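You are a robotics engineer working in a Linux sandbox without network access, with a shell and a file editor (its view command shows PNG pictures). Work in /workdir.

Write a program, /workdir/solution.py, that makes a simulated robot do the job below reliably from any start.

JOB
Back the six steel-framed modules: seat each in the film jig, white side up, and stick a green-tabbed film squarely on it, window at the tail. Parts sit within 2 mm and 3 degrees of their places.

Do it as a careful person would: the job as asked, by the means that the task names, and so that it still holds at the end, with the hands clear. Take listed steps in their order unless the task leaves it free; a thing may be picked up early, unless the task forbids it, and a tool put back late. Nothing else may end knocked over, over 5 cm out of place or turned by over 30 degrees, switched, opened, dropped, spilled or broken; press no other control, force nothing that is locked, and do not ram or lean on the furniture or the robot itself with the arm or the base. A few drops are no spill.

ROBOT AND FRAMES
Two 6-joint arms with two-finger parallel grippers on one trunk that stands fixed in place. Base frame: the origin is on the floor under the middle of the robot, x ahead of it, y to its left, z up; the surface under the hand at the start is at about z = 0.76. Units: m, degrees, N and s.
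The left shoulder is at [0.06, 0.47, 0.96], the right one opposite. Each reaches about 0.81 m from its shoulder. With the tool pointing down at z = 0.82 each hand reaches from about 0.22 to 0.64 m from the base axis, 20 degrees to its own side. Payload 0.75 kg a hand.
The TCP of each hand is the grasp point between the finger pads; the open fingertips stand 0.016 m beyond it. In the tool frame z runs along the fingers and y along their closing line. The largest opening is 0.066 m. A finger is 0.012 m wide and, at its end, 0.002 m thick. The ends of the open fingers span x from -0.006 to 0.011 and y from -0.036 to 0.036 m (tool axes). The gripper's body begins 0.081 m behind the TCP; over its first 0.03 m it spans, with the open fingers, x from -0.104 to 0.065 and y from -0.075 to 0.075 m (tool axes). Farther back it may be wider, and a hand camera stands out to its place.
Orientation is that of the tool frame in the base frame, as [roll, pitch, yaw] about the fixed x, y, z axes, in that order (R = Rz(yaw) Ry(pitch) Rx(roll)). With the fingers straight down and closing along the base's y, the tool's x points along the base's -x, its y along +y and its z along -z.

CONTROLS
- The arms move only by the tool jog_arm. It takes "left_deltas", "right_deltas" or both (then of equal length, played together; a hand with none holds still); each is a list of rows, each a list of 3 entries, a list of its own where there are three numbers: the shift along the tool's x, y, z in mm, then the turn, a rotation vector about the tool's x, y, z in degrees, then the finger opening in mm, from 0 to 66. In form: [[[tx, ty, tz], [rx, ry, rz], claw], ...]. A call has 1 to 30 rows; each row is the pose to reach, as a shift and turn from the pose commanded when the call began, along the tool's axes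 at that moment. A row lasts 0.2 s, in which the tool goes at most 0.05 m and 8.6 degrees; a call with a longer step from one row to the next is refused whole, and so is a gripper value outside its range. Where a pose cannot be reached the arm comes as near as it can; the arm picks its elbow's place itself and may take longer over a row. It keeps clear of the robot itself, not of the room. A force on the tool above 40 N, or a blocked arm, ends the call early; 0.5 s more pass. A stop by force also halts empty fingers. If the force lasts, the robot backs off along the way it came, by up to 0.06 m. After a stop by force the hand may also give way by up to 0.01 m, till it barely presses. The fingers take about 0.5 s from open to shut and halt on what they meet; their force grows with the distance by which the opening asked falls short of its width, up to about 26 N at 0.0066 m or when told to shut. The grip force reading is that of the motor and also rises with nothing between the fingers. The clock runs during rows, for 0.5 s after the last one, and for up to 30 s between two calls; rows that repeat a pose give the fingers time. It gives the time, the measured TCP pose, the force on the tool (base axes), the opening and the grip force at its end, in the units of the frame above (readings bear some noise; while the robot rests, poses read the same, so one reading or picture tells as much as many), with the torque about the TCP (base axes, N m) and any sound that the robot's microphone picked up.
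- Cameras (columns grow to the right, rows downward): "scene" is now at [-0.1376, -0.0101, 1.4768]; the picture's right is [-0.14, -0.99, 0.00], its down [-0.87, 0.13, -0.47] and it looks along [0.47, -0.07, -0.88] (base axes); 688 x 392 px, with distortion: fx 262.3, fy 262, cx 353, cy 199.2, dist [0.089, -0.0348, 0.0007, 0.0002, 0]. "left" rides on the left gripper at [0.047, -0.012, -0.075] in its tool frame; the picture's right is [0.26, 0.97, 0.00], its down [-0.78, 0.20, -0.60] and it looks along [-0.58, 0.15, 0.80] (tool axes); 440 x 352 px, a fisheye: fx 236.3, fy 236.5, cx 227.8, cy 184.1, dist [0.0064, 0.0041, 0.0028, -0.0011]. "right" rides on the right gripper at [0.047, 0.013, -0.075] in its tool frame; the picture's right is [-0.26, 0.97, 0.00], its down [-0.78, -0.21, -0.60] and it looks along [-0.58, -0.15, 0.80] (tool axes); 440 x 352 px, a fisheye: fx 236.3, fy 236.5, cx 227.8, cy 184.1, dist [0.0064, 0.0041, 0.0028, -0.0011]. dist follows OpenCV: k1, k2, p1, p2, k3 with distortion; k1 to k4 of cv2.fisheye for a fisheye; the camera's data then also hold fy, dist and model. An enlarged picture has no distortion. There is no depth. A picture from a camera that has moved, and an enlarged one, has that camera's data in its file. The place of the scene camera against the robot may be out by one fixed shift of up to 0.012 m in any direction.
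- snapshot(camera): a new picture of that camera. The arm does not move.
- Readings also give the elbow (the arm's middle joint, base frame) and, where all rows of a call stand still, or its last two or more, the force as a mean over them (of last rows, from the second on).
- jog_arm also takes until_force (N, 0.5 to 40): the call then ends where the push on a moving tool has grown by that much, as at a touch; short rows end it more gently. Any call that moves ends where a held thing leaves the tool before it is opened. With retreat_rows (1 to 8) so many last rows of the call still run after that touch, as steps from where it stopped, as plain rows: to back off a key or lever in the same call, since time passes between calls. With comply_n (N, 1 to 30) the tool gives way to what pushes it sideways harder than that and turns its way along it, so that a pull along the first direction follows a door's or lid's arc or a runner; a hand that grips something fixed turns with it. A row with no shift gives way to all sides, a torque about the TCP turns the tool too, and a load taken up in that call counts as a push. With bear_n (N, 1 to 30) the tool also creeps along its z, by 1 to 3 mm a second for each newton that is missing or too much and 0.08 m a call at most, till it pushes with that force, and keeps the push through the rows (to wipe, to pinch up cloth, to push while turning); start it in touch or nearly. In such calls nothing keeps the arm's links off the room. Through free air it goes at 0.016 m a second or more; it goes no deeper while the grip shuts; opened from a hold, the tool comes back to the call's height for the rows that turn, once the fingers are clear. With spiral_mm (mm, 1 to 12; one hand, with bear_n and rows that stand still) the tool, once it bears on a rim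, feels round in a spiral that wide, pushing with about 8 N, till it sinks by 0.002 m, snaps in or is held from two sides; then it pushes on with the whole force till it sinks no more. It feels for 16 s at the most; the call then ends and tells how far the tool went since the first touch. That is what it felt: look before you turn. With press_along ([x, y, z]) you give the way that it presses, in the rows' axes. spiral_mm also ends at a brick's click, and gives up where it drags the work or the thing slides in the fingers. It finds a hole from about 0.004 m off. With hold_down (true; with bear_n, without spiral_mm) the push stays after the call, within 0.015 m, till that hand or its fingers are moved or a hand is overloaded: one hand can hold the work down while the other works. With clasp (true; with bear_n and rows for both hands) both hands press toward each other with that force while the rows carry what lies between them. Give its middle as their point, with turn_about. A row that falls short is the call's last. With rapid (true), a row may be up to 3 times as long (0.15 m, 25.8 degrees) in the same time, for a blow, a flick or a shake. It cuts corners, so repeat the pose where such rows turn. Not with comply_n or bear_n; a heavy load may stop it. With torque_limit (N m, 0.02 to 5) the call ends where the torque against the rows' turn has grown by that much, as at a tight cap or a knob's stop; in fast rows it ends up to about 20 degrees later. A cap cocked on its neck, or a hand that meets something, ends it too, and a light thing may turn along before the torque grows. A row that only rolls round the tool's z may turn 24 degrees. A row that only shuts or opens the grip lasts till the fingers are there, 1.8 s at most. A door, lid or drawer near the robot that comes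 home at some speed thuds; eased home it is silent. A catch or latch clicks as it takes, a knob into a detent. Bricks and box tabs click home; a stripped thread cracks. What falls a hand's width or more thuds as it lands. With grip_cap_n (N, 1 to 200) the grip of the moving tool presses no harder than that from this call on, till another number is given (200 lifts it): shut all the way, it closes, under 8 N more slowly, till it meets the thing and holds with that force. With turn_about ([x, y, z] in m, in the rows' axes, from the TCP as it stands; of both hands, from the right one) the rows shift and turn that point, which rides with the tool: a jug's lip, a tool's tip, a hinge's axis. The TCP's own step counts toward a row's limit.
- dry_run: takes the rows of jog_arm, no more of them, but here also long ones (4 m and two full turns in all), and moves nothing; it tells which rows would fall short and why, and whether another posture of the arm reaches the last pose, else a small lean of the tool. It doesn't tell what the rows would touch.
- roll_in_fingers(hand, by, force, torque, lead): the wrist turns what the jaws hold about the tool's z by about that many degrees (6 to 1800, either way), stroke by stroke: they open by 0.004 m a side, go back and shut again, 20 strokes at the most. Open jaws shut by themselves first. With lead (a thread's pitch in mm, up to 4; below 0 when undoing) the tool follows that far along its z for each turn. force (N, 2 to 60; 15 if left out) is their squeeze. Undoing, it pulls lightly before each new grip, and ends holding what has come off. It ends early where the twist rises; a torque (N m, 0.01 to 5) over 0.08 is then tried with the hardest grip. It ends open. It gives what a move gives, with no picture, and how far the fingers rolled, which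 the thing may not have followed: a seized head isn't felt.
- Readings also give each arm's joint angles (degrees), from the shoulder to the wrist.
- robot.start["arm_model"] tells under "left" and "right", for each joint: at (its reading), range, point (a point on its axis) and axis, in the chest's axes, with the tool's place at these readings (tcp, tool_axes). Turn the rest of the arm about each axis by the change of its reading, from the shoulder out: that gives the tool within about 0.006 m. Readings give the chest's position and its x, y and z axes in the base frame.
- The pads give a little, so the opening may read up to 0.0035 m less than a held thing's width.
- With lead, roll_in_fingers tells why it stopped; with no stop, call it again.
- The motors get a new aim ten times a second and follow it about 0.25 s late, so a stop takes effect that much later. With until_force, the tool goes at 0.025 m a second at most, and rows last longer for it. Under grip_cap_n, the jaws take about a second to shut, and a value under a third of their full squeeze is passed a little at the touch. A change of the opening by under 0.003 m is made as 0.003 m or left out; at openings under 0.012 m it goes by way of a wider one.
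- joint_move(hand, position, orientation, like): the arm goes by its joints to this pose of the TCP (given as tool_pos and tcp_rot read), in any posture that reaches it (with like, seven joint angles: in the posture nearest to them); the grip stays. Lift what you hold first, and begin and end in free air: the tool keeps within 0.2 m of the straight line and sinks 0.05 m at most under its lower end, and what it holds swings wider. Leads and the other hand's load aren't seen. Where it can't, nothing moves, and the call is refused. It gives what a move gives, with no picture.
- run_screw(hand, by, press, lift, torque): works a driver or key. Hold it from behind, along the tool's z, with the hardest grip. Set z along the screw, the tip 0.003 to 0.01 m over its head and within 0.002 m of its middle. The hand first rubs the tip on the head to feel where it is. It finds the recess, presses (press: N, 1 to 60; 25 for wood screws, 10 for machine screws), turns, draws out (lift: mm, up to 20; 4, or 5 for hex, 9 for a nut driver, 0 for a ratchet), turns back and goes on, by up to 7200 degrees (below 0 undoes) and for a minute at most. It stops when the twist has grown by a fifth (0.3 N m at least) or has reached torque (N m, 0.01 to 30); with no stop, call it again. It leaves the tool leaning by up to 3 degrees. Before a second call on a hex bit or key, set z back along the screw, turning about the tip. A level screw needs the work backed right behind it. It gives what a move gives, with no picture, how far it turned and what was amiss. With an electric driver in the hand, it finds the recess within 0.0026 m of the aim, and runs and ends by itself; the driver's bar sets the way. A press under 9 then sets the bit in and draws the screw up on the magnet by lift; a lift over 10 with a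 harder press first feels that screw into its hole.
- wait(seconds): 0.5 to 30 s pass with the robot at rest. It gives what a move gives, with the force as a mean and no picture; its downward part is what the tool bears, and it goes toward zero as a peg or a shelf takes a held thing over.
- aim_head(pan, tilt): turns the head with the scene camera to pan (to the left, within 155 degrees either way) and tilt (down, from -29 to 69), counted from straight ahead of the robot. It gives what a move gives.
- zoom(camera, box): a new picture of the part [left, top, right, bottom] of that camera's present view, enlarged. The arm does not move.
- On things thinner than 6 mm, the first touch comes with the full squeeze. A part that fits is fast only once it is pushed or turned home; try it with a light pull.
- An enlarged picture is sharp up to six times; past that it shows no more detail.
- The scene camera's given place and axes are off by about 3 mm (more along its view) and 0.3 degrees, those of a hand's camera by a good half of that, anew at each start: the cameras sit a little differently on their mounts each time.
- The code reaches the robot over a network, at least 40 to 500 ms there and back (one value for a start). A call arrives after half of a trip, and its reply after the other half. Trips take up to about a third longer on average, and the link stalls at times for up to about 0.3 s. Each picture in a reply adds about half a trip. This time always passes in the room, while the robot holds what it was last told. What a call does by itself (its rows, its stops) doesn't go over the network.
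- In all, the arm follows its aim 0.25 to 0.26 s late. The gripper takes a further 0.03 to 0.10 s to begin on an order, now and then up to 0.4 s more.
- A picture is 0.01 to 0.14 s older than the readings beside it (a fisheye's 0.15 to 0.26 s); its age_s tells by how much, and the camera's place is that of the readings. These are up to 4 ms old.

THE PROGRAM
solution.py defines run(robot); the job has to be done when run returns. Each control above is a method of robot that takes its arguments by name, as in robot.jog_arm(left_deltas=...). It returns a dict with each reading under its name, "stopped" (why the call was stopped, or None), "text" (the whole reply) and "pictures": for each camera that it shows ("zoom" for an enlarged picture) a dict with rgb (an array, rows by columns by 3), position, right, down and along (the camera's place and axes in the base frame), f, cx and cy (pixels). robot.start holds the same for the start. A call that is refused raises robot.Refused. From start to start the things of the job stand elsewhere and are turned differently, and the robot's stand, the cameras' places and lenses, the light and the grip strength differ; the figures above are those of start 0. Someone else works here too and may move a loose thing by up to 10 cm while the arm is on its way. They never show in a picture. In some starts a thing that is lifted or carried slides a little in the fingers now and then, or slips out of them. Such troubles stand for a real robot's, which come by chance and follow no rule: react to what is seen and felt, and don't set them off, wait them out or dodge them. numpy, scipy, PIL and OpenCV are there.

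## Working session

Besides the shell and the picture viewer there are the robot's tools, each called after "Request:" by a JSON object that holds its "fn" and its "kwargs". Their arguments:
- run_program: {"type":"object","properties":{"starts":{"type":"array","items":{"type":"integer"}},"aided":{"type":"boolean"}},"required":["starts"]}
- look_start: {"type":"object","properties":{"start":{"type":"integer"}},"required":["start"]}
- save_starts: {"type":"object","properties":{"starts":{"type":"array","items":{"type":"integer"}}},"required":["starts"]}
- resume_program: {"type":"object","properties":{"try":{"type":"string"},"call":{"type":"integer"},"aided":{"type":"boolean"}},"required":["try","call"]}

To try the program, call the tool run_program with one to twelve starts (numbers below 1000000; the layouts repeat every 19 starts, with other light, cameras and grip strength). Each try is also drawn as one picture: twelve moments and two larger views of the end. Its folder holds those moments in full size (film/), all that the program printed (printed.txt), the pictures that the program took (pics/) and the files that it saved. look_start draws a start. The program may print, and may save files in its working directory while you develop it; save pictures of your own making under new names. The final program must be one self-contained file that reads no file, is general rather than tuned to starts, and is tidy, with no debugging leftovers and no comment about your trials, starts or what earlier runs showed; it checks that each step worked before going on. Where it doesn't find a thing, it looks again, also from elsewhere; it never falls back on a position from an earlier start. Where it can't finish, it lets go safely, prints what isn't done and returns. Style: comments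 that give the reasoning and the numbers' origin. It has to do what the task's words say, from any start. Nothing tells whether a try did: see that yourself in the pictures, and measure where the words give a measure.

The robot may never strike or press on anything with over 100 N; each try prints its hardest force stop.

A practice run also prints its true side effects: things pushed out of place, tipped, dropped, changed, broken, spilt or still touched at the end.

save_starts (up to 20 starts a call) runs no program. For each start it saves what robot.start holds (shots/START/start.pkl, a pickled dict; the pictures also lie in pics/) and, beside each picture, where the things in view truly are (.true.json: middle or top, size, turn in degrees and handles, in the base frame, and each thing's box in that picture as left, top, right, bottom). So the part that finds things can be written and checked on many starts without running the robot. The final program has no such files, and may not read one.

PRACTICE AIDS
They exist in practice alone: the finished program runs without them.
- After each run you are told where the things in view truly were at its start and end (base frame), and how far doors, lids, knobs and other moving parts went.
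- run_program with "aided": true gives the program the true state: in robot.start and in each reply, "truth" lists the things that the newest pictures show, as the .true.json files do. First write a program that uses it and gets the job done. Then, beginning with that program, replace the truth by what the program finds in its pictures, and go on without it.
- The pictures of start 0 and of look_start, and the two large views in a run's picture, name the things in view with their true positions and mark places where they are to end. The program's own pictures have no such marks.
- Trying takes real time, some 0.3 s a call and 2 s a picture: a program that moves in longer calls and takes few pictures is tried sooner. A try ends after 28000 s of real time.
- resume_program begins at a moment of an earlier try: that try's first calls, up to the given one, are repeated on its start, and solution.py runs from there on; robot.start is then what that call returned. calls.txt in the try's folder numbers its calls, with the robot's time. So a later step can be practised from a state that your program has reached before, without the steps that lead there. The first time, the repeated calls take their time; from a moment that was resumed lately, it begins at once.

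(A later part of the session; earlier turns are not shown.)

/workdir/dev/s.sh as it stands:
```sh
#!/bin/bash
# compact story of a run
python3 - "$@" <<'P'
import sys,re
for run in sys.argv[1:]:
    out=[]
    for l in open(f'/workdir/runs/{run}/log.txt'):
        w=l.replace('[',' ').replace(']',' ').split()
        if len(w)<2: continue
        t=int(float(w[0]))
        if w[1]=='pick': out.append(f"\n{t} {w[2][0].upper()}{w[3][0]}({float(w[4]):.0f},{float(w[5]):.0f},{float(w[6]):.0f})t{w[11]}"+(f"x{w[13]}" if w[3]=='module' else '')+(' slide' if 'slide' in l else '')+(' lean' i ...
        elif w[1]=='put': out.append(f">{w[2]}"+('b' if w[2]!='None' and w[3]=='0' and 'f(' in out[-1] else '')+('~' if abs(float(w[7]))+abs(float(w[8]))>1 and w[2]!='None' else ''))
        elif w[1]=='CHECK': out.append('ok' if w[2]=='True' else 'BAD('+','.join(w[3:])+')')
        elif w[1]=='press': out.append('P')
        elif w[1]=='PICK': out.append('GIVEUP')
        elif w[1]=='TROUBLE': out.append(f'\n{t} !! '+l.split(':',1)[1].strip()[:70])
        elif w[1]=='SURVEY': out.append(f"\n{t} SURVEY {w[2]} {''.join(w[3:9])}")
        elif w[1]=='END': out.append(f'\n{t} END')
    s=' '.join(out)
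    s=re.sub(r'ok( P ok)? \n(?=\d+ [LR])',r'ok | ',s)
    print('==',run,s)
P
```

```bash
cd /workdir; cp -r src old/src_0945; dev/s.sh 029_start48 | cut -c1-300; grep -n "slide" runs/029_start48/log.txt | cut -c1-140 | sed 's/  */ /g'
```

```text
== 029_start48 
3 SURVEY 12 (0,0,0,0,0,0) 
48 Lm(531,200,778)t10x7 >5 ok | 86 Lm(404,194,780)t34x11 >4 ok | 118 Lm(529,284,778)t10x7 >1 ok | 175 Rm(412,-7,785)t20x8 >0 ok | 227 Lm(527,369,776)t20x8 >1 ok | 279 Rm(413,-6,786)t20x8 >3 ok | 329 Lm(400,278,781)t10x7 >1 ok | 365 Lm(398,363,779)t10x2 >2 
390 !! stopped in row 6 (left hand): the held thing left the tool; the comman 
398 SURVEY 12 (1,1,0,1,1,1) 
398 Lm(409,339,778)t10x7 >2 ok | 453 Rf(381,-188,775)t10 
480 !! a film is held fast 
494 SURVEY 12 (1,1,1,1,1,1) 
494 Rf(381,-189,774)t10 
520 !! a film is held fast 
529 SURVEY 12 (1,1,1,1,1,1) 
529 Rf(429,-278,776)t10 >0 ok | 581 Rf(512,-177,774)t-0 >1 ok | 663 Rf(546,-262,774)t27 
687 !! a film is held fast 
696 SURVEY 12 (2,2,1,1,1,1) 
696 Rf(545,-261,776)t40 
725 !! a film is held fast 
734 SURVEY 12 (2,2,1,1,1,1) 
734 Rf(381,-189,774)t45 
766 !! a film is held fast 
780 SURVEY 11 (2,2,1,1,1,1) 
780 Rf(372,-363,774)t27 
809 !! a film is held fast 
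817 SURVEY 11 (2,2,1,1,1,1) 
817 Rf(371,-364,774)t40 
845 !! a film is held fast 
854 SURVEY 11 (2,2,1,1,1,1) 
854 Rf(544,-261,775)t-20 
883 !! a film is held fast 
891 SURVEY 11 (2,2,1,1,1,1) 
891 Rf(542,-262,775)t10 
921 !! a film is held fast 
930 SURVEY 11 (2,2,1,1,1,1) 
930 Rf(540,-262,775)t-0 
959 !! a film is held fast 
968 SURVEY 11 (2,2,1,1,1,1) 
968 Rf(481,-392,773)t27 >4 ok | 1054 Rf(370,-365,773)t-20 
1077 !! a film is held fast 
1086 END
```

```bash
cd /workdir; grep -n LINER runs/029_start48/log.txt | head; grep -n SURVEY runs/029_start48/log.txt | head -20; wc -l src/*.py dev/hooks.py
```

```text
1:   3.2 LINER True 0.53 [340.2  64.   -8.1   0.    0.1   1.9]
2:   3.2 SURVEY 12 (0, 0, 0, 0, 0, 0) spots [12, 48] cpu 5.2 jig [466.   -6.7 782.    0.    0.    0. ] tall [array([ 742.9, -433.2,  845. ]), array([627.7, 147.1, 845. ])]
221: 398.2 SURVEY 12 (1, 1, 0, 1, 1, 1) spots [12, 48] cpu 3.0 jig [466.   -6.7 782.    0.    0.    0. ] tall [array([ 742.9, -433.2,  845. ]), array([627.7, 147.1, 845. ])]
276: 494.3 SURVEY 12 (1, 1, 1, 1, 1, 1) spots [12, 48] cpu 2.9 jig [466.   -6.7 782.    0.    0.    0. ] tall [array([ 742.9, -433.2,  845. ]), array([627.7, 147.1, 845. ])]
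304: 529.3 SURVEY 12 (1, 1, 1, 1, 1, 1) spots [12, 48] cpu 2.7 jig [466.   -6.7 782.    0.    0.    0. ] tall [array([ 742.9, -433.2,  845. ]), array([627.7, 147.1, 845. ])]
404: 696.6 SURVEY 12 (2, 2, 1, 1, 1, 1) spots [12, 48] cpu 2.4 jig [466.   -6.7 782.    0.    0.    0. ] tall [array([ 742.9, -433.2,  845. ]), array([627.7, 147.1, 845. ])]
431: 734.3 SURVEY 12 (2, 2, 1, 1, 1, 1) spots [12, 48] cpu 2.2 jig [466.   -6.7 782.    0.    0.    0. ] tall [array([ 742.9, -433.2,  845. ]), array([627.7, 147.1, 845. ])]
457: 780.0 SURVEY 11 (2, 2, 1, 1, 1, 1) spots [12, 48] cpu 3.7 jig [466.   -6.7 782.    0.    0.    0. ] tall [array([ 742.9, -433.2,  845. ]), array([627.7, 147.1, 845. ])]
482: 817.0 SURVEY 11 (2, 2, 1, 1, 1, 1) spots [12, 48] cpu 3.5 jig [466.   -6.7 782.    0.    0.    0. ] tall [array([ 742.9, -433.2,  845. ]), array([627.7, 147.1, 845. ])]
507: 854.0 SURVEY 11 (2, 2, 1, 1, 1, 1) spots [12, 48] cpu 3.6 jig [466.   -6.7 782.    0.    0.    0. ] tall [array([ 742.9, -433.2,  845. ]), array([627.7, 147.1, 845. ])]
532: 891.8 SURVEY 11 (2, 2, 1, 1, 1, 1) spots [12, 48] cpu 3.6 jig [466.   -6.7 782.    0.    0.    0. ] tall [array([ 742.9, -433.2,  845. ]), array([627.7, 147.1, 845. ])]
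557: 930.3 SURVEY 11 (2, 2, 1, 1, 1, 1) spots [12, 48] cpu 3.7 jig [466.   -6.7 782.    0.    0.    0. ] tall [array([ 742.9, -433.2,  845. ]), array([627.7, 147.1, 845. ])]
582: 968.2 SURVEY 11 (2, 2, 1, 1, 1, 1) spots [12, 48] cpu 3.5 jig [466.   -6.7 782.    0.    0.    0. ] tall [array([ 742.9, -433.2,  845. ]), array([627.7, 147.1, 845. ])]
   96 src/1_geometry.py
  319 src/2_shapes.py
  203 src/3_vision.py
  320 src/4_arm.py
  145 src/5_survey.py
  370 src/6_plan.py
  260 src/7_hand.py
  129 src/8_job.py
  130 dev/hooks.py
 1972 total
```

```bash
cd /workdir; cat src/1_geometry.py src/2_shapes.py src/3_vision.py
```

```text
import heapq
import itertools

import cv2
import numpy as np
from scipy.spatial.transform import Rotation

MM = 0.001
DEG = np.pi / 180


class Trouble(Exception):
    """A step did not work. The job goes on from a fresh look at the bench."""


# ---------------------------------------------------------------- poses
# A pose is a 4 x 4 matrix; a twist is a small shift and turn in a pose's own axes.

def pose(position=(0, 0, 0), turn=(0, 0, 0)):
    """One pose, or one for each row of positions or rotation vectors."""
    position, turn = np.array(position, float), np.array(turn, float)
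    result = np.zeros(np.broadcast(position, turn).shape[:-1] + (4, 4))
    result[..., :3, :3] = Rotation.from_rotvec(turn).as_matrix()
    result[..., :3, 3], result[..., 3, 3] = position, 1
    return result


def level(position, yaw):
    return pose(position, (0, 0, yaw))


def from_axes(position, axes):
    """The pose with these (rounded) x, y and z axes."""
    u, _, v = np.linalg.svd(np.array(axes, float).T)
    result = pose(position)
    result[:3, :3] = u @ v
    return result


def inverse(T):
    return np.linalg.inv(T)


def apply(T, points):
    """Carries points by one pose, or by each of a row of poses."""
    shift = T[:3, 3] if T.ndim == 2 else T[:, None, :3, 3]
    return np.asarray(points, float) @ np.swapaxes(T[..., :3, :3], -1, -2) + shift


def twisted(T, twist):
    return T @ pose(twist[..., :3], twist[..., 3:])


def twist_between(A, B):
    """The twist that takes A to B."""
    step = inverse(A) @ B
    return np.concatenate([step[..., :3, 3],
                           Rotation.from_matrix(step[..., :3, :3]).as_rotvec()], axis=-1)


def turned_about(point_mm, turn):
    return pose(np.array(point_mm) * MM, turn) @ pose(-np.array(point_mm) * MM)


def adjoint(T):
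    """Carries a twist from T's own axes to those that T is given in."""
    R, p = T[:3, :3], T[:3, 3]
    return np.block([[R, np.cross(p, R.T).T], [np.zeros((3, 3)), R]])


def raised(T, height):
    return pose(np.multiply.outer(height, (0, 0, 1))) @ T


def yaw_of(T):
    return np.arctan2(T[1, 0], T[0, 0])


def tilt_of(T):
    return np.arccos(np.clip(T[2, 2], -1, 1))


def norm(vectors):
    return np.linalg.norm(vectors, axis=-1)


def apart(A, B):
    """The distance between two poses, seen from above."""
    return norm(A[..., :2, 3] - B[..., :2, 3])


def spread(shift_mm, turn_deg):
    """Covariance of a twist, from standard deviations (one number or three)."""
    return np.diag(np.r_[np.ones(3) * shift_mm * MM, np.ones(3) * turn_deg * DEG] ** 2)


# ---------------------------------------------------------------- the things' shapes
# Sizes are in mm, measured in close pictures from several sides. Every part has its origin
# in the middle of its top, x toward the module's tail (the film's window) and z up.

def box(x, y, z):
    return np.array(list(itertools.product(x, y, z)), float) * MM


def rectangle(x, y, z=0):
    return [(x[0], y[0], z), (x[1], y[0], z), (x[1], y[1], z), (x[0], y[1], z)]


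class Shape:
    """Coloured outlines for the exact fit, and coloured spots for the first search."""

    def __init__(self):
        self.lines, self.spots = [], []

    def line(self, a, b, inward, colour, faces=None, weight=1.0):
        """An edge with its colour on the inward side. With the normals of the two faces
        that meet in it, it counts only where it is part of the silhouette."""
        faces = [(0, 0, 1), (0, 0, -1)] if faces is None else faces
        self.lines.append((np.array(a) * MM, np.array(b) * MM, inward, faces, colour, weight))

    def outline(self, corners, colour, skip=(), weight=1.0):
        """A level polygon that has its colour on the left of the way round."""
        corners = np.array(corners, float)
        for i, (a, b) in enumerate(zip(corners, np.roll(corners, -1, axis=0))):
            if i not in skip:
                self.line(a, b, np.cross((0, 0, 1), b - a), colour, weight=weight)

    def prism(self, base, top, colour, open_top=False):
        """A convex solid between two polygons with matching corners."""
        base, top = np.array(base, float), np.array(top, float)
        middle, count = np.vstack([base, top]).mean(axis=0), len(base)

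        def normal(a, b, c):
            n = np.cross(b - a, c - a)
            return n * np.sign(n @ (a - middle))

        sides = [normal(base[i], base[(i + 1) % count], top[i]) for i in range(count)]
        for i in range(count):
            edges = [(base[i], top[i], sides[i - 1])]
            for end in (base,) if open_top else (base, top):
                edges.append((end[i], end[(i + 1) % count], normal(*end[:3])))
            for a, b, other in edges:
                self.line(a, b, middle - a, colour, [sides[i], other])

    def patch(self, points, colour, weight):
        """Points that show this colour (weight > 0) or do not (weight < 0)."""
        self.spots.append((np.array(points, float) * MM, colour, weight))

    def finish(self, pitch_mm):
        """Samples the edges, leaving out the rounded half millimetre at each corner."""
        samples = []
        for a, b, inward, faces, colour, weight in self.lines:
            length = np.linalg.norm(b - a)
            count = max(1, int(round(length / (pitch_mm * MM))))
            for at in 0.5 * MM + (np.arange(count) + 0.5) / count * (length - MM):
                along = (b - a) / length
                samples.append((a + at * along, along, inward / np.linalg.norm(inward),
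                                faces, colour, weight))
        (self.points, self.along, self.inward, self.faces, self.colour,
         self.weight) = map(np.array, zip(*samples))
        self.pitch = pitch_mm * MM
        return self


def grid(x, y, z=0, step=4):
    """Points that fill a level rectangle."""
    axes = [np.linspace(*span, max(1, int(round((span[1] - span[0]) / step)) + 1))
            for span in (x, y)]
    return [(a, b, z) for a in axes[0] for b in axes[1]]


def ring(x, y, z=0, step=4):
    """Points along the rim of a level rectangle with these half sizes."""
    return np.array([p for p in grid((-x, x), (-y, y), z, step)
                     if abs(p[0]) == x or abs(p[1]) == y])


MODULE_HALF = np.array([37.0, 27.5])
MODULE_THICK = 3.0 * MM


def module_shape():
    shape = Shape()
    x, y = (-MODULE_HALF[0], MODULE_HALF[0]), (-MODULE_HALF[1], MODULE_HALF[1])
    # The steel rim, 1 mm wide, looks anything from white to dark, so it counts less.
    shape.outline(rectangle(x, y), "light", weight=0.4)
    shape.outline(rectangle((-35.9, 36.6), (23.1, 26.2)), "yellow")
    shape.outline(rectangle((-36.4, -22.6), (-39.8, -28), -2.7), "blue", skip=(2,))
    shape.outline([(38.5, -21.5, -1.7), (48.5, -21.5, -1.7), (48.5, -11, -1.7),
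                   (41.3, -11, -1.7), (41.3, 9.5, -1.7), (38.5, 9.5, -1.7)],
                  "orange", skip=(1, 5), weight=0.6)
    shape.patch(grid((-33, 33), (-24, 20), step=8), "light", 1.0)
    shape.patch(grid((-33, 33), (24.6, 24.6)), "yellow", 1.0)
    shape.patch(grid((-34, -25), (-38, -30), -2.7, 3), "blue", 1.0)
    shape.patch(grid((40, 47), (-19.5, -13), -1.7, 3), "orange", 0.5)
    shape.patch(grid((-33, 33), (31, 31), step=8) + grid((-17, 33), (-31, -31), step=8)
                + grid((-42, -42), (-24, 24), step=8), "light", -0.5)
    return shape.finish(1.0)


TAB_X, TAB_HALF_WIDTH, TAB_HEIGHT = -34.8, 10.0, 18.5


def film_shape():
    shape = Shape()
    rim = [(-36.5, -27), (35.2, -27), (35.2, -22.8), (31.4, -22.8), (31.4, -24), (7.4, -24),
           (7.4, 3), (36.5, 3), (36.5, 27), (4.1, 27), (4.1, 23.6), (-12.8, 23.6),
           (-12.8, 27), (-36.5, 27)]
    shape.outline([(x, y, 0) for x, y in rim], "black", skip=(3,))
    shape.outline(rectangle((-20.5, -9.4), (-8.6, 2.6))[::-1], "black")
    y, top = TAB_HALF_WIDTH, TAB_HEIGHT
    shape.outline(rectangle((TAB_X, -24.9), (-y, y)), "green", skip=(3,))
    for a, b, inward in [((-y, 1), (-y, top - 3), (0, 1, 0)), ((y, 1), (y, top - 3), (0, -1, 0)),
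                         ((3 - y, top), (y - 3, top), (0, 0, -1))]:
        shape.line((TAB_X, *a), (TAB_X, *b), np.array(inward), "green", weight=0.3)
    shape.patch(grid((-34, 34), (13, 21), step=6) + grid((-34, 5), (-24, -13), step=6)
                + grid((-6, 5), (-8, 8), step=6), "black", 1.5)
    shape.patch(grid((11, 35), (-20, 0), step=6) + grid((-17, -13), (-5, -1)), "black", -0.6)
    shape.patch(grid((-34, 34), (30, 30), step=6) + grid((-34, 34), (-30, -30), step=6)
                + grid((40, 40), (5, 25), step=6) + grid((-40, -40), (-25, 25), step=6),
                "black", -0.7)
    shape.patch(grid((-32, -27), (-8, 8)) + [(TAB_X, b, c) for b in (-7, 0, 7) for c in (5, 10, 15)],
                "green", 0.8)
    return shape.finish(1.0)


# The jig's origin lies level with the tops of its six pedestals, 22 mm over the bench.
BENCH_Z = 0.76
JIG_Z = BENCH_Z + 22 * MM
NESTS = [(x * MM, y * MM) for x in (-53, 53) for y in (-88, 0, 88)]
PLATE, POST_TOP = ((-99.3, 113.3), (-137.3, 137.3)), 7.2
# Guide posts of a nest: the axis across them, their side, and their span along the other axis.
POSTS = [(1, 1, (-34, -22)), (1, 1, (22, 34)), (1, -1, (-21, -13)), (1, -1, (22, 34)),
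         (0, -1, (-14, 14)), (0, 1, (14, 26))]
NEST_HALF = (37.35, 27.75)


def jig_shape():
    shape, floor, tops, gaps = Shape(), -11.75, [], []
    for x, y in np.array(NESTS) / MM:
        shift = np.array([x, y, 0])
        shape.prism(*(rectangle((-29.85, 29.85), (-17.85, 17.85), z) + shift
                      for z in (floor, -0.2)), "orange")
        for axis, side, span in POSTS:
            # 6 mm thick, with a lead-in of 2.5 mm over the top 3.7 mm.
            section = [(0, floor), (6.05, floor), (6.05, POST_TOP), (2.5, POST_TOP), (0, 3.5)]
            ends = np.array([[(side * (NEST_HALF[axis] + out), at, z) for out, z in section]
                             for at in span])
            ends = (ends[..., [1, 0, 2]] if axis else ends) + shift
            shape.prism(*ends, "orange")
            tops += [ends[:, 2:].mean(axis=(0, 1)), ends.mean(axis=(0, 1))]
        shape.patch(grid((-26, 26), (-14, 14), step=13) + shift, "orange", 1 / 6)
        gaps += list(grid((0, 10), (-50, 50), floor, 10) + shift)
    shape.outline(rectangle(*PLATE, -12), "light", weight=0.5)
    shape.patch(tops, "orange", 1.0)
    shape.patch([p for p in gaps if abs((p[1] + 44) % 88 - 44) > 28], "orange", -1.0)
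    return shape.finish(1.5)


JIG = jig_shape()


def jig_solids():
    solids = [box(*PLATE, (-22, -12))]
    for x, y in NESTS:
        solids.append(box((-30, 30), (-18, 18), (-12, 0)) + (x, y, 0))
        for axis, side, span in POSTS:
            across = side * (NEST_HALF[axis] + np.array([0, 6]))
            solids.append(box(*((span, across) if axis else (across, span)), (-12, POST_TOP))
                          + (x, y, 0))
    return solids


# The film plate has its origin on the pale liner, 14 mm over the bench. A clamp bar, 3 mm high,
# runs along each of its two ends.
LINER_Z = BENCH_Z + 14 * MM
LINER_HALF, BAR_WIDTH = np.array([100.5, 99.5]), 10.0


def liner_shape():
    shape, (x, y) = Shape(), LINER_HALF
    inner = x - BAR_WIDTH
    shape.outline(rectangle((-inner, inner), (2.5 - y, y - 2.5)), "light", skip=(1, 3))
    shape.outline(rectangle((inner, x), (-y, y), 3), "light", skip=(3,))
    shape.outline(rectangle((-x, -inner), (-y, y), 3), "light", skip=(1,))
    shape.patch(ring(inner - 4, y - 10, 0, 12), "light", 1.0)
    shape.patch(ring(x + 6, y + 6, 0, 12), "light", -1.0)
    return shape.finish(2.0)


LINER = liner_shape()


def from_bars(points):
    """How far points, given in the liner's axes, lie beside the nearer bar; below zero under it."""
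    middle, half = (LINER_HALF[0] - BAR_WIDTH / 2, 0), (BAR_WIDTH / 2, LINER_HALF[1])
    beyond = np.abs(np.abs(points[..., :2]) - np.array(middle) * MM) - np.array(half) * MM
    return norm(np.maximum(beyond, 0)) + np.minimum(beyond.max(axis=-1), 0)


# A finger is a wedge with a slight toe-in. The middle of its 10 mm tip, in tool axes:
TIP = np.array([4.0, 0.0, 16.0]) * MM
FULL_OPENING = 66.0


def finger_section(opening_mm, side, back_mm):
    """The corners of a finger's cross-section, so far back from its tip."""
    x = (-0.9 - 0.35 * back_mm, 8.9 + 0.24 * back_mm)
    y = side * (opening_mm / 2 + np.array([0.24 + 0.09 * back_mm, 2.0 + 0.35 * back_mm]))
    return rectangle(x, y, 16 - back_mm)


def finger_solids(opening_mm):
    """Each finger's wedge and its knuckle."""
    return [solid for side in (-1, 1) for solid in (
        np.vstack([finger_section(opening_mm, side, back) for back in (0, 70)]) * MM,
        box((24, 30.5), side * (opening_mm / 2 + np.array([4, 28])), (-50, -60)))]


def fingertips_shape(opening_mm):
    shape = Shape()
    for side in (-1, 1):
        shape.prism(finger_section(opening_mm, side, 0), finger_section(opening_mm, side, 25),
                    "black", open_top=True)
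    return shape.finish(1.0)


def finger_points(openings_mm):
    """Points on the fingers' edges and faces, at these openings."""
    sections = np.array([finger_section(opening, side, back) for opening in openings_mm
                         for side in (-1, 1) for back in range(0, 64, 4)]) * MM
    return np.vstack([*sections, *(sections[:, ::2] + sections[:, 1::2]) / 2])


def body_points():
    """Points on the rest of the gripper: the fingers' rail, the camera, the bracket that stands
    out opposite to it, and the wrist. Each is a strip between two (x, z), with its half width."""
    strips = [((-30, -81), (30, -81), 75), ((-30, -105), (30, -105), 75),
              ((-28, -54), (31, -50), 55), ((40, -78), (60, -68), 24), ((60, -68), (70, -82), 24),
              ((-40, -90), (-97, -104), 21), ((-97, -104), (-107, -108), 21),
              ((-107, -108), (-116, -134), 21), ((-45, -200), (45, -200), 45)]
    return np.array([(x, y, z) for a, b, half in strips
                     for x, z in np.linspace(a, b, int(norm(np.subtract(a, b)) / 14) + 2)
                     for y in np.linspace(-half, half, half // 7 + 1)]) * MM


BODY = body_points()
DOWN = pose(turn=(0, np.pi, 0))
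# A tilt about the closing line takes the wrist toward the yaw's direction and so adds up to
# 0.16 m of reach. Above zero it brings the camera over the work, below zero down beside it.
TILTS = np.array([-30, -20, -10, 0, 10, 20, 27, 34, 40, 45, 50])


def hold(x, y, lowest_mm, yaw_deg, tilt_deg):
    """A pose of the tool, by where its fingertips are and how high their lower corner is."""
    z = lowest_mm + 5 * np.sin(abs(tilt_deg) * DEG)
    return (level(np.array([x, y, z]) * MM, yaw_deg * DEG) @ DOWN
            @ pose(turn=(0, tilt_deg * DEG, 0)) @ pose(-TIP))


def tilt_cost(tilt_deg):
    """From upright to 27 degrees the camera sees best and the hand is well clear of the bench."""
    return max(-tilt_deg / 10, (tilt_deg - 27) / 10, abs(tilt_deg - 15) / 100)


# Poses that put the fingertips on a point; of equals, the one with the camera toward the robot.
POINTING, POINTING_COSTS = map(np.array, zip(*[
    (hold(0, 0, 0, yaw, tilt), tilt_cost(tilt) + abs(yaw) / 360)
    for yaw in range(-180, 180, 15) for tilt in TILTS]))


class Kind:
    """What sets modules and films apart. The grasps are poses of the tool in the part's axes,
    each with a cost; a grasp may be taken higher by the slack where something is in the way."""

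    def __init__(self, name, shape, colour, tab_mm, usual_z, solids, claws, slack_mm, grasps):
        self.name, self.shape, self.colour, self.usual_z = name, shape, colour, usual_z
        self.tab, self.solids, self.slack = np.array(tab_mm) * MM, solids, slack_mm * MM
        self.opening, self.width, self.squeeze = claws
        self.grasps, self.grasp_costs = map(np.array, zip(*grasps))
        self.fingers = finger_points((self.opening, self.width))
        self.points = np.vstack([grid(*np.transpose([solid[0], solid[-1]])[:2] / MM,
                                      solid[0, 2] / MM, 7) for solid in solids]) * MM

    def covers(self, T, points, margin):
        """Which points lie over or under such a part at T."""
        local = apply(inverse(T), points)[..., :2]
        return np.any([((local > solid[0, :2] - margin) & (local < solid[-1, :2] + margin)).all(-1)
                       for solid in self.solids], axis=0)


def module_grasps():
    """By the long edges, the tips 3.5 mm under the module's bottom. The best place is where the
    tilted finger passes midway between the posts; others add reach, short of the blue tab."""
    grasps = []
    for yaw, tilt, aside in itertools.product((0, 180), TILTS, (6, 0, -6, -12, -22)):
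        x = 4.5 - 0.2 * tilt * np.cos(yaw * DEG) + aside
        if x > -17:
            grasps.append((hold(x, 0, -6.5, yaw, tilt), tilt_cost(tilt) + abs(aside) / 6))
    return grasps


# Asking for 10 mm less than a module's width gives nearly the full squeeze.
MODULE = Kind("module", module_shape(), "blue", (-29.5, -34, -2.7), BENCH_Z + 20 * MM,
              [box((-37, 37), (-27.5, 27.5), (-3, 0)), box((-37, -22), (-40, -27), (-3, -2)),
               box((37, 57), (-22, 10), (-3, -1))], (FULL_OPENING, 55, 45), 5, module_grasps())
# A film is pinched by its upright tab, high enough to clear the posts, and never by its glue.
FILM = Kind("film", film_shape(), "green", (-33.5, 0, 7), LINER_Z,
            [box((-36.5, 36.5), (-27, 27), (0, 0.2)), box((-36, -34), (-10, 10), (0, TAB_HEIGHT))],
            (16, 0, 0), 6,
            [(hold(TAB_X, -side * 3 * np.sin(tilt * DEG), 6, side * 90, tilt), tilt_cost(tilt))
             for side in (-1, 1) for tilt in TILTS])
KINDS = (MODULE, FILM)


# ---------------------------------------------------------------- seeing

# A fixed cloud of 150 twists of unit spread; the first is none.
SCATTER = np.random.default_rng(0).normal(size=(150, 6)) * (np.arange(150) > 0)[:, None]


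def ramp(value, low, high):
    return np.clip((value - low) / (high - low), 0, 1)


def camera_of(picture):
    return from_axes(picture["position"], [picture[axis] for axis in ("right", "down", "along")])


def window(picture, local):
    """The box of a camera's whole picture that holds these points, given in its own axes."""
    aside = norm(local[:, :2]) + 1e-9
    angle = np.arctan2(aside, local[:, 2])
    radius = angle if picture["model"] == "fisheye" else np.tan(np.minimum(angle, 1.0))
    radius = radius * (1 + picture["dist"][0] * radius ** 2 + picture["dist"][1] * radius ** 4)
    pixels = picture["f"] * local[:, :2] * (radius / aside)[:, None] + (picture["cx"], picture["cy"])
    size = np.array(picture["rgb"].shape[1::-1])
    low = np.clip(pixels.min(axis=0), 0, size - 40)
    return [int(v) for v in (*low, *np.clip(pixels.max(axis=0), low + 40, size))]


def shifts(T, reach, step, yaws=(0,)):
    """A grid of poses about T: level shifts, and turns about its own z."""
    steps = np.arange(-round(reach / step), round(reach / step) + 1) * step
    moves = pose([(x, y, 0) for x in steps for y in steps])
    return np.concatenate([moves @ T @ level((0, 0, 0), yaw * DEG) for yaw in yaws])


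class View:
    """An enlarged picture (these have no distortion) and the pose of its camera."""

    def __init__(self, picture):
        self.f, self.centre = picture["f"], np.array([picture["cx"], picture["cy"]])
        self.camera = camera_of(picture)
        self.rgb = cv2.GaussianBlur(picture["rgb"].astype(np.float32), (0, 0), 0.7)
        self.size = np.array(self.rgb.shape[1::-1])
        # For each pixel, the height under which all is hidden by something known.
        self.hidden = np.zeros(self.rgb.shape[:2], np.float32)
        self.colours = self._colours()

    def _colours(self):
        """How much each pixel looks like each colour, 0 to 1. Hues are ratios, taken after
        balancing on the palest pixels, so that light and colour cast matter little."""
        rgb = cv2.GaussianBlur(self.rgb, (0, 0), 0.5)
        low, high = rgb.min(axis=2), rgb.max(axis=2)
        pale = (low > 0.7 * high) & (low > 110) & (high < 245)
        if pale.sum() > 500:
            white = np.median(rgb[pale], axis=0)
            rgb = rgb * (white.mean() / white)
        r, g, b = np.moveaxis(rgb, 2, 0)
        low, high = rgb.min(axis=2), rgb.max(axis=2)
        scale = high + 15
        grey = 1 - ramp((high - low) / scale, 0.2, 0.36)
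        warm = ramp((r - b) / scale, 0.18, 0.34)
        orange = warm * ramp((r - g) / (np.abs(r - b) + 5), 0.26, 0.42)
        # Glare washes the modules' yellow stripe out to a third of its strength.
        return {"orange": orange,
                "yellow": ramp((np.minimum(r, g) - b) / scale, 0.07, 0.16) * (1 - ramp(orange, 0.2, 0.6)),
                "pink": ramp((r - g) / scale, 0.06, 0.16),
                "blue": ramp((b - np.maximum(r, g)) / scale, 0.12, 0.26),
                "green": ramp((g - np.maximum(r, b)) / scale, 0.13, 0.27),
                "black": grey * (1 - ramp(high, 80, 125)),
                "light": np.maximum(grey, warm - orange) * ramp(high, 75, 125)}

    def project(self, points):
        """Pixels of points in the base frame; what is behind the camera falls far outside."""
        local = apply(inverse(self.camera), points)
        return self.f * local[..., :2] / np.maximum(local[..., 2:], 1e-4) + self.centre

    def on_plane(self, pixel, z):
        ray = self.camera[:3, :3] @ np.r_[(np.asarray(pixel) - self.centre) / self.f, 1]
        return self.camera[:3, 3] + ray * (z - self.camera[2, 3]) / ray[2]

    def hide(self, points):
        """Marks what a convex thing with these corners covers, plus two pixels."""
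        hull = cv2.convexHull(np.clip(self.project(points), -5000, 5000).astype(np.int32))
        mask = cv2.fillConvexPoly(np.zeros_like(self.hidden), hull, 1)
        cv2.polylines(mask, [hull], True, 1, 5)
        self.hidden = np.maximum(self.hidden, mask * np.float32(points[:, 2].max() + MM))

    def sample(self, image, pixels, outside=0):
        pixels = np.clip(pixels, -9, 9999).astype(np.float32)
        flat = pixels.reshape(-1, pixels.shape[-2], 2)
        values = np.concatenate([cv2.remap(image, flat[i:i + 30000], None, cv2.INTER_LINEAR,
                                           borderValue=outside)
                                 for i in range(0, len(flat), 30000)])
        return values.reshape(pixels.shape[:-1] + image.shape[2:])

    def shows(self, pixels, z):
        return self.sample(self.hidden, np.rint(pixels), outside=9) < z

    def share(self, colour, points):
        """How much of these points shows the colour."""
        return self.sample(self.colours[colour], self.project(points)).mean(axis=-1)

    def blobs(self, colour, z):
        """The middles of the colour's patches, taken to lie at this height."""
        mask = cv2.morphologyEx(((self.colours[colour] > 0.4) & (self.hidden == 0)).astype(np.uint8),
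                                cv2.MORPH_OPEN, np.ones((3, 3), np.uint8))
        middles = cv2.connectedComponentsWithStats(mask)[3][1:]
        return [self.on_plane(pixel, z) for pixel in middles]

    def match(self, shape, poses):
        """How well the shape's spots agree with the picture at each pose, -1 to 1."""
        score, total = 0, 0
        for points, colour, weight in shape.spots:
            points = apply(poses, points)
            pixels = self.project(points)
            agree = 2 * self.sample(self.colours[colour], pixels) - 1
            agree *= self.shows(pixels, points[..., 2])
            score, total = score + weight * agree.mean(axis=1), total + abs(weight)
        return score / total

    def search(self, shape, guesses, covariance):
        """The best match among the guesses, improved by scattered tries of shrinking size."""
        best = guesses[self.match(shape, guesses).argmax()]
        scatter = SCATTER @ np.linalg.cholesky(covariance + 1e-12 * np.eye(6)).T
        for scale in (1, 1, 0.6, 0.6, 0.3):
            tries = twisted(best, scale * scatter)
            best = tries[self.match(shape, tries).argmax()]
        return best

    def _silhouette(self, shape, T):
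        """The shape's edge samples in sight: indices, pixels, outward normals, spacing."""
        eye = apply(inverse(T), self.camera[:3, 3])
        facing = np.einsum("nfk,nk->nf", shape.faces, eye - shape.points)
        index = np.flatnonzero(facing[:, 0] * facing[:, 1] <= 0)
        points = apply(T, shape.points)
        index = index[self.shows(self.project(points), points[:, 2])[index]]
        pixels = self.project(points[index])
        along, inward = (self.project(apply(T, shape.points[index] + 1e-4 * way[index])) - pixels
                         for way in (shape.along, shape.inward))
        length = np.linalg.norm(along, axis=1) + 1e-9
        normals = along[:, ::-1] * (1, -1) / length[:, None]
        normals *= np.where((normals * inward).sum(axis=1) > 0, -1, 1)[:, None]
        return index, pixels, normals, length * shape.pitch / 1e-4

    def _edges(self, pixels, z, normals, colours, reach):
        """How far along each normal its colour ends (pixels), and where it does at all.
        The colour picks the edge; the steepest change of the picture places it."""
        steps = np.arange(-reach - 2, reach + 2.01, 0.5)
        line = pixels[:, None] + steps[None, :, None] * normals[:, None]
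        inside = np.zeros(line.shape[:2], np.float32)
        for colour in set(colours):
            inside[colours == colour] = self.sample(self.colours[colour], line[colours == colour])
        rgb = self.sample(self.rgb, line)
        slope = np.linalg.norm(np.gradient(rgb, axis=1), axis=2)
        ends = np.zeros_like(inside)
        ends[:, 4:-4] = inside[:, :-8] * (1 - inside[:, 8:])
        # The rim of the picture or of a hidden patch is no edge.
        ends *= cv2.erode(self.shows(line, z[:, None]).astype(np.uint8), np.ones((1, 5)))
        peak = (slope >= np.roll(slope, 1, axis=1)) & (slope > np.roll(slope, -1, axis=1))
        merit = ends * peak * np.sqrt(slope) * np.exp(-0.7 * (steps / reach) ** 2)
        best, row = np.clip(merit.argmax(axis=1), 1, len(steps) - 2), np.arange(len(pixels))
        before, at, after = (slope[row, best + i] for i in (-1, 0, 1))
        fine = 0.25 * (before - after) / np.minimum(before - 2 * at + after, -1e-6)
        return steps[best] + np.clip(fine, -0.5, 0.5), (ends[row, best] > 0.3) & (at > 2)

    def fit(self, shape, start, expected, covariance, reach=10):
        """Moves the shape from start till its outlines lie on the picture's edges, weighed
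        against the expected pose and its covariance. Edges far from the rest are ignored."""
        T, prior = start, np.linalg.inv(covariance)
        result = Fit(T, np.zeros((6, 6)), 0.0, 0.0)
        for reach in [r for r in (16, 10, 7, 5) if r <= reach] + [3.5, 2.5, 2.5]:
            index, pixels, normals, spacing = self._silhouette(shape, T)
            if len(index) < 10:
                break
            z = apply(T, shape.points[index])[:, 2]
            shift, found = self._edges(pixels, z, normals, shape.colour[index], reach)
            points, normals = shape.points[index][found], normals[found]
            goal = (pixels[found] + shift[found, None] * normals)
            length = (shape.weight[index] * spacing)[found]
            for _ in range(4):
                to_camera = inverse(self.camera) @ T
                local = apply(to_camera, points)
                miss = ((goal - self.project(apply(T, points))) * normals).sum(axis=1)
                pull = np.c_[normals, -(normals * local[:, :2]).sum(axis=1) / local[:, 2]]
                pull = pull * self.f / local[:, 2:] @ to_camera[:3, :3]
                jacobian = np.c_[pull, np.cross(points, pull)]
                # An edge 60 pixels long is taken to be good to 0.3 pixels.
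                weight = length / 60 / 0.3 ** 2 / (1 + (miss / (0.45 * reach)) ** 2) ** 2
                information = jacobian.T @ (jacobian * weight[:, None])
                T = twisted(T, np.linalg.solve(
                    information + prior,
                    jacobian.T @ (weight * miss) - prior @ twist_between(expected, T)))
            good = spacing[found][np.abs(miss) < 1].sum()
            result = Fit(T, information, good / spacing.sum(), good)
        return result


class Fit:
    """A fitted pose, what the picture tells about it (an inverse covariance), and how much
    of the outline in sight lies on edges: as a share and in pixels."""

    def __init__(self, T, information, share, length):
        self.pose, self.information, self.share, self.length = T, information, share, length
```

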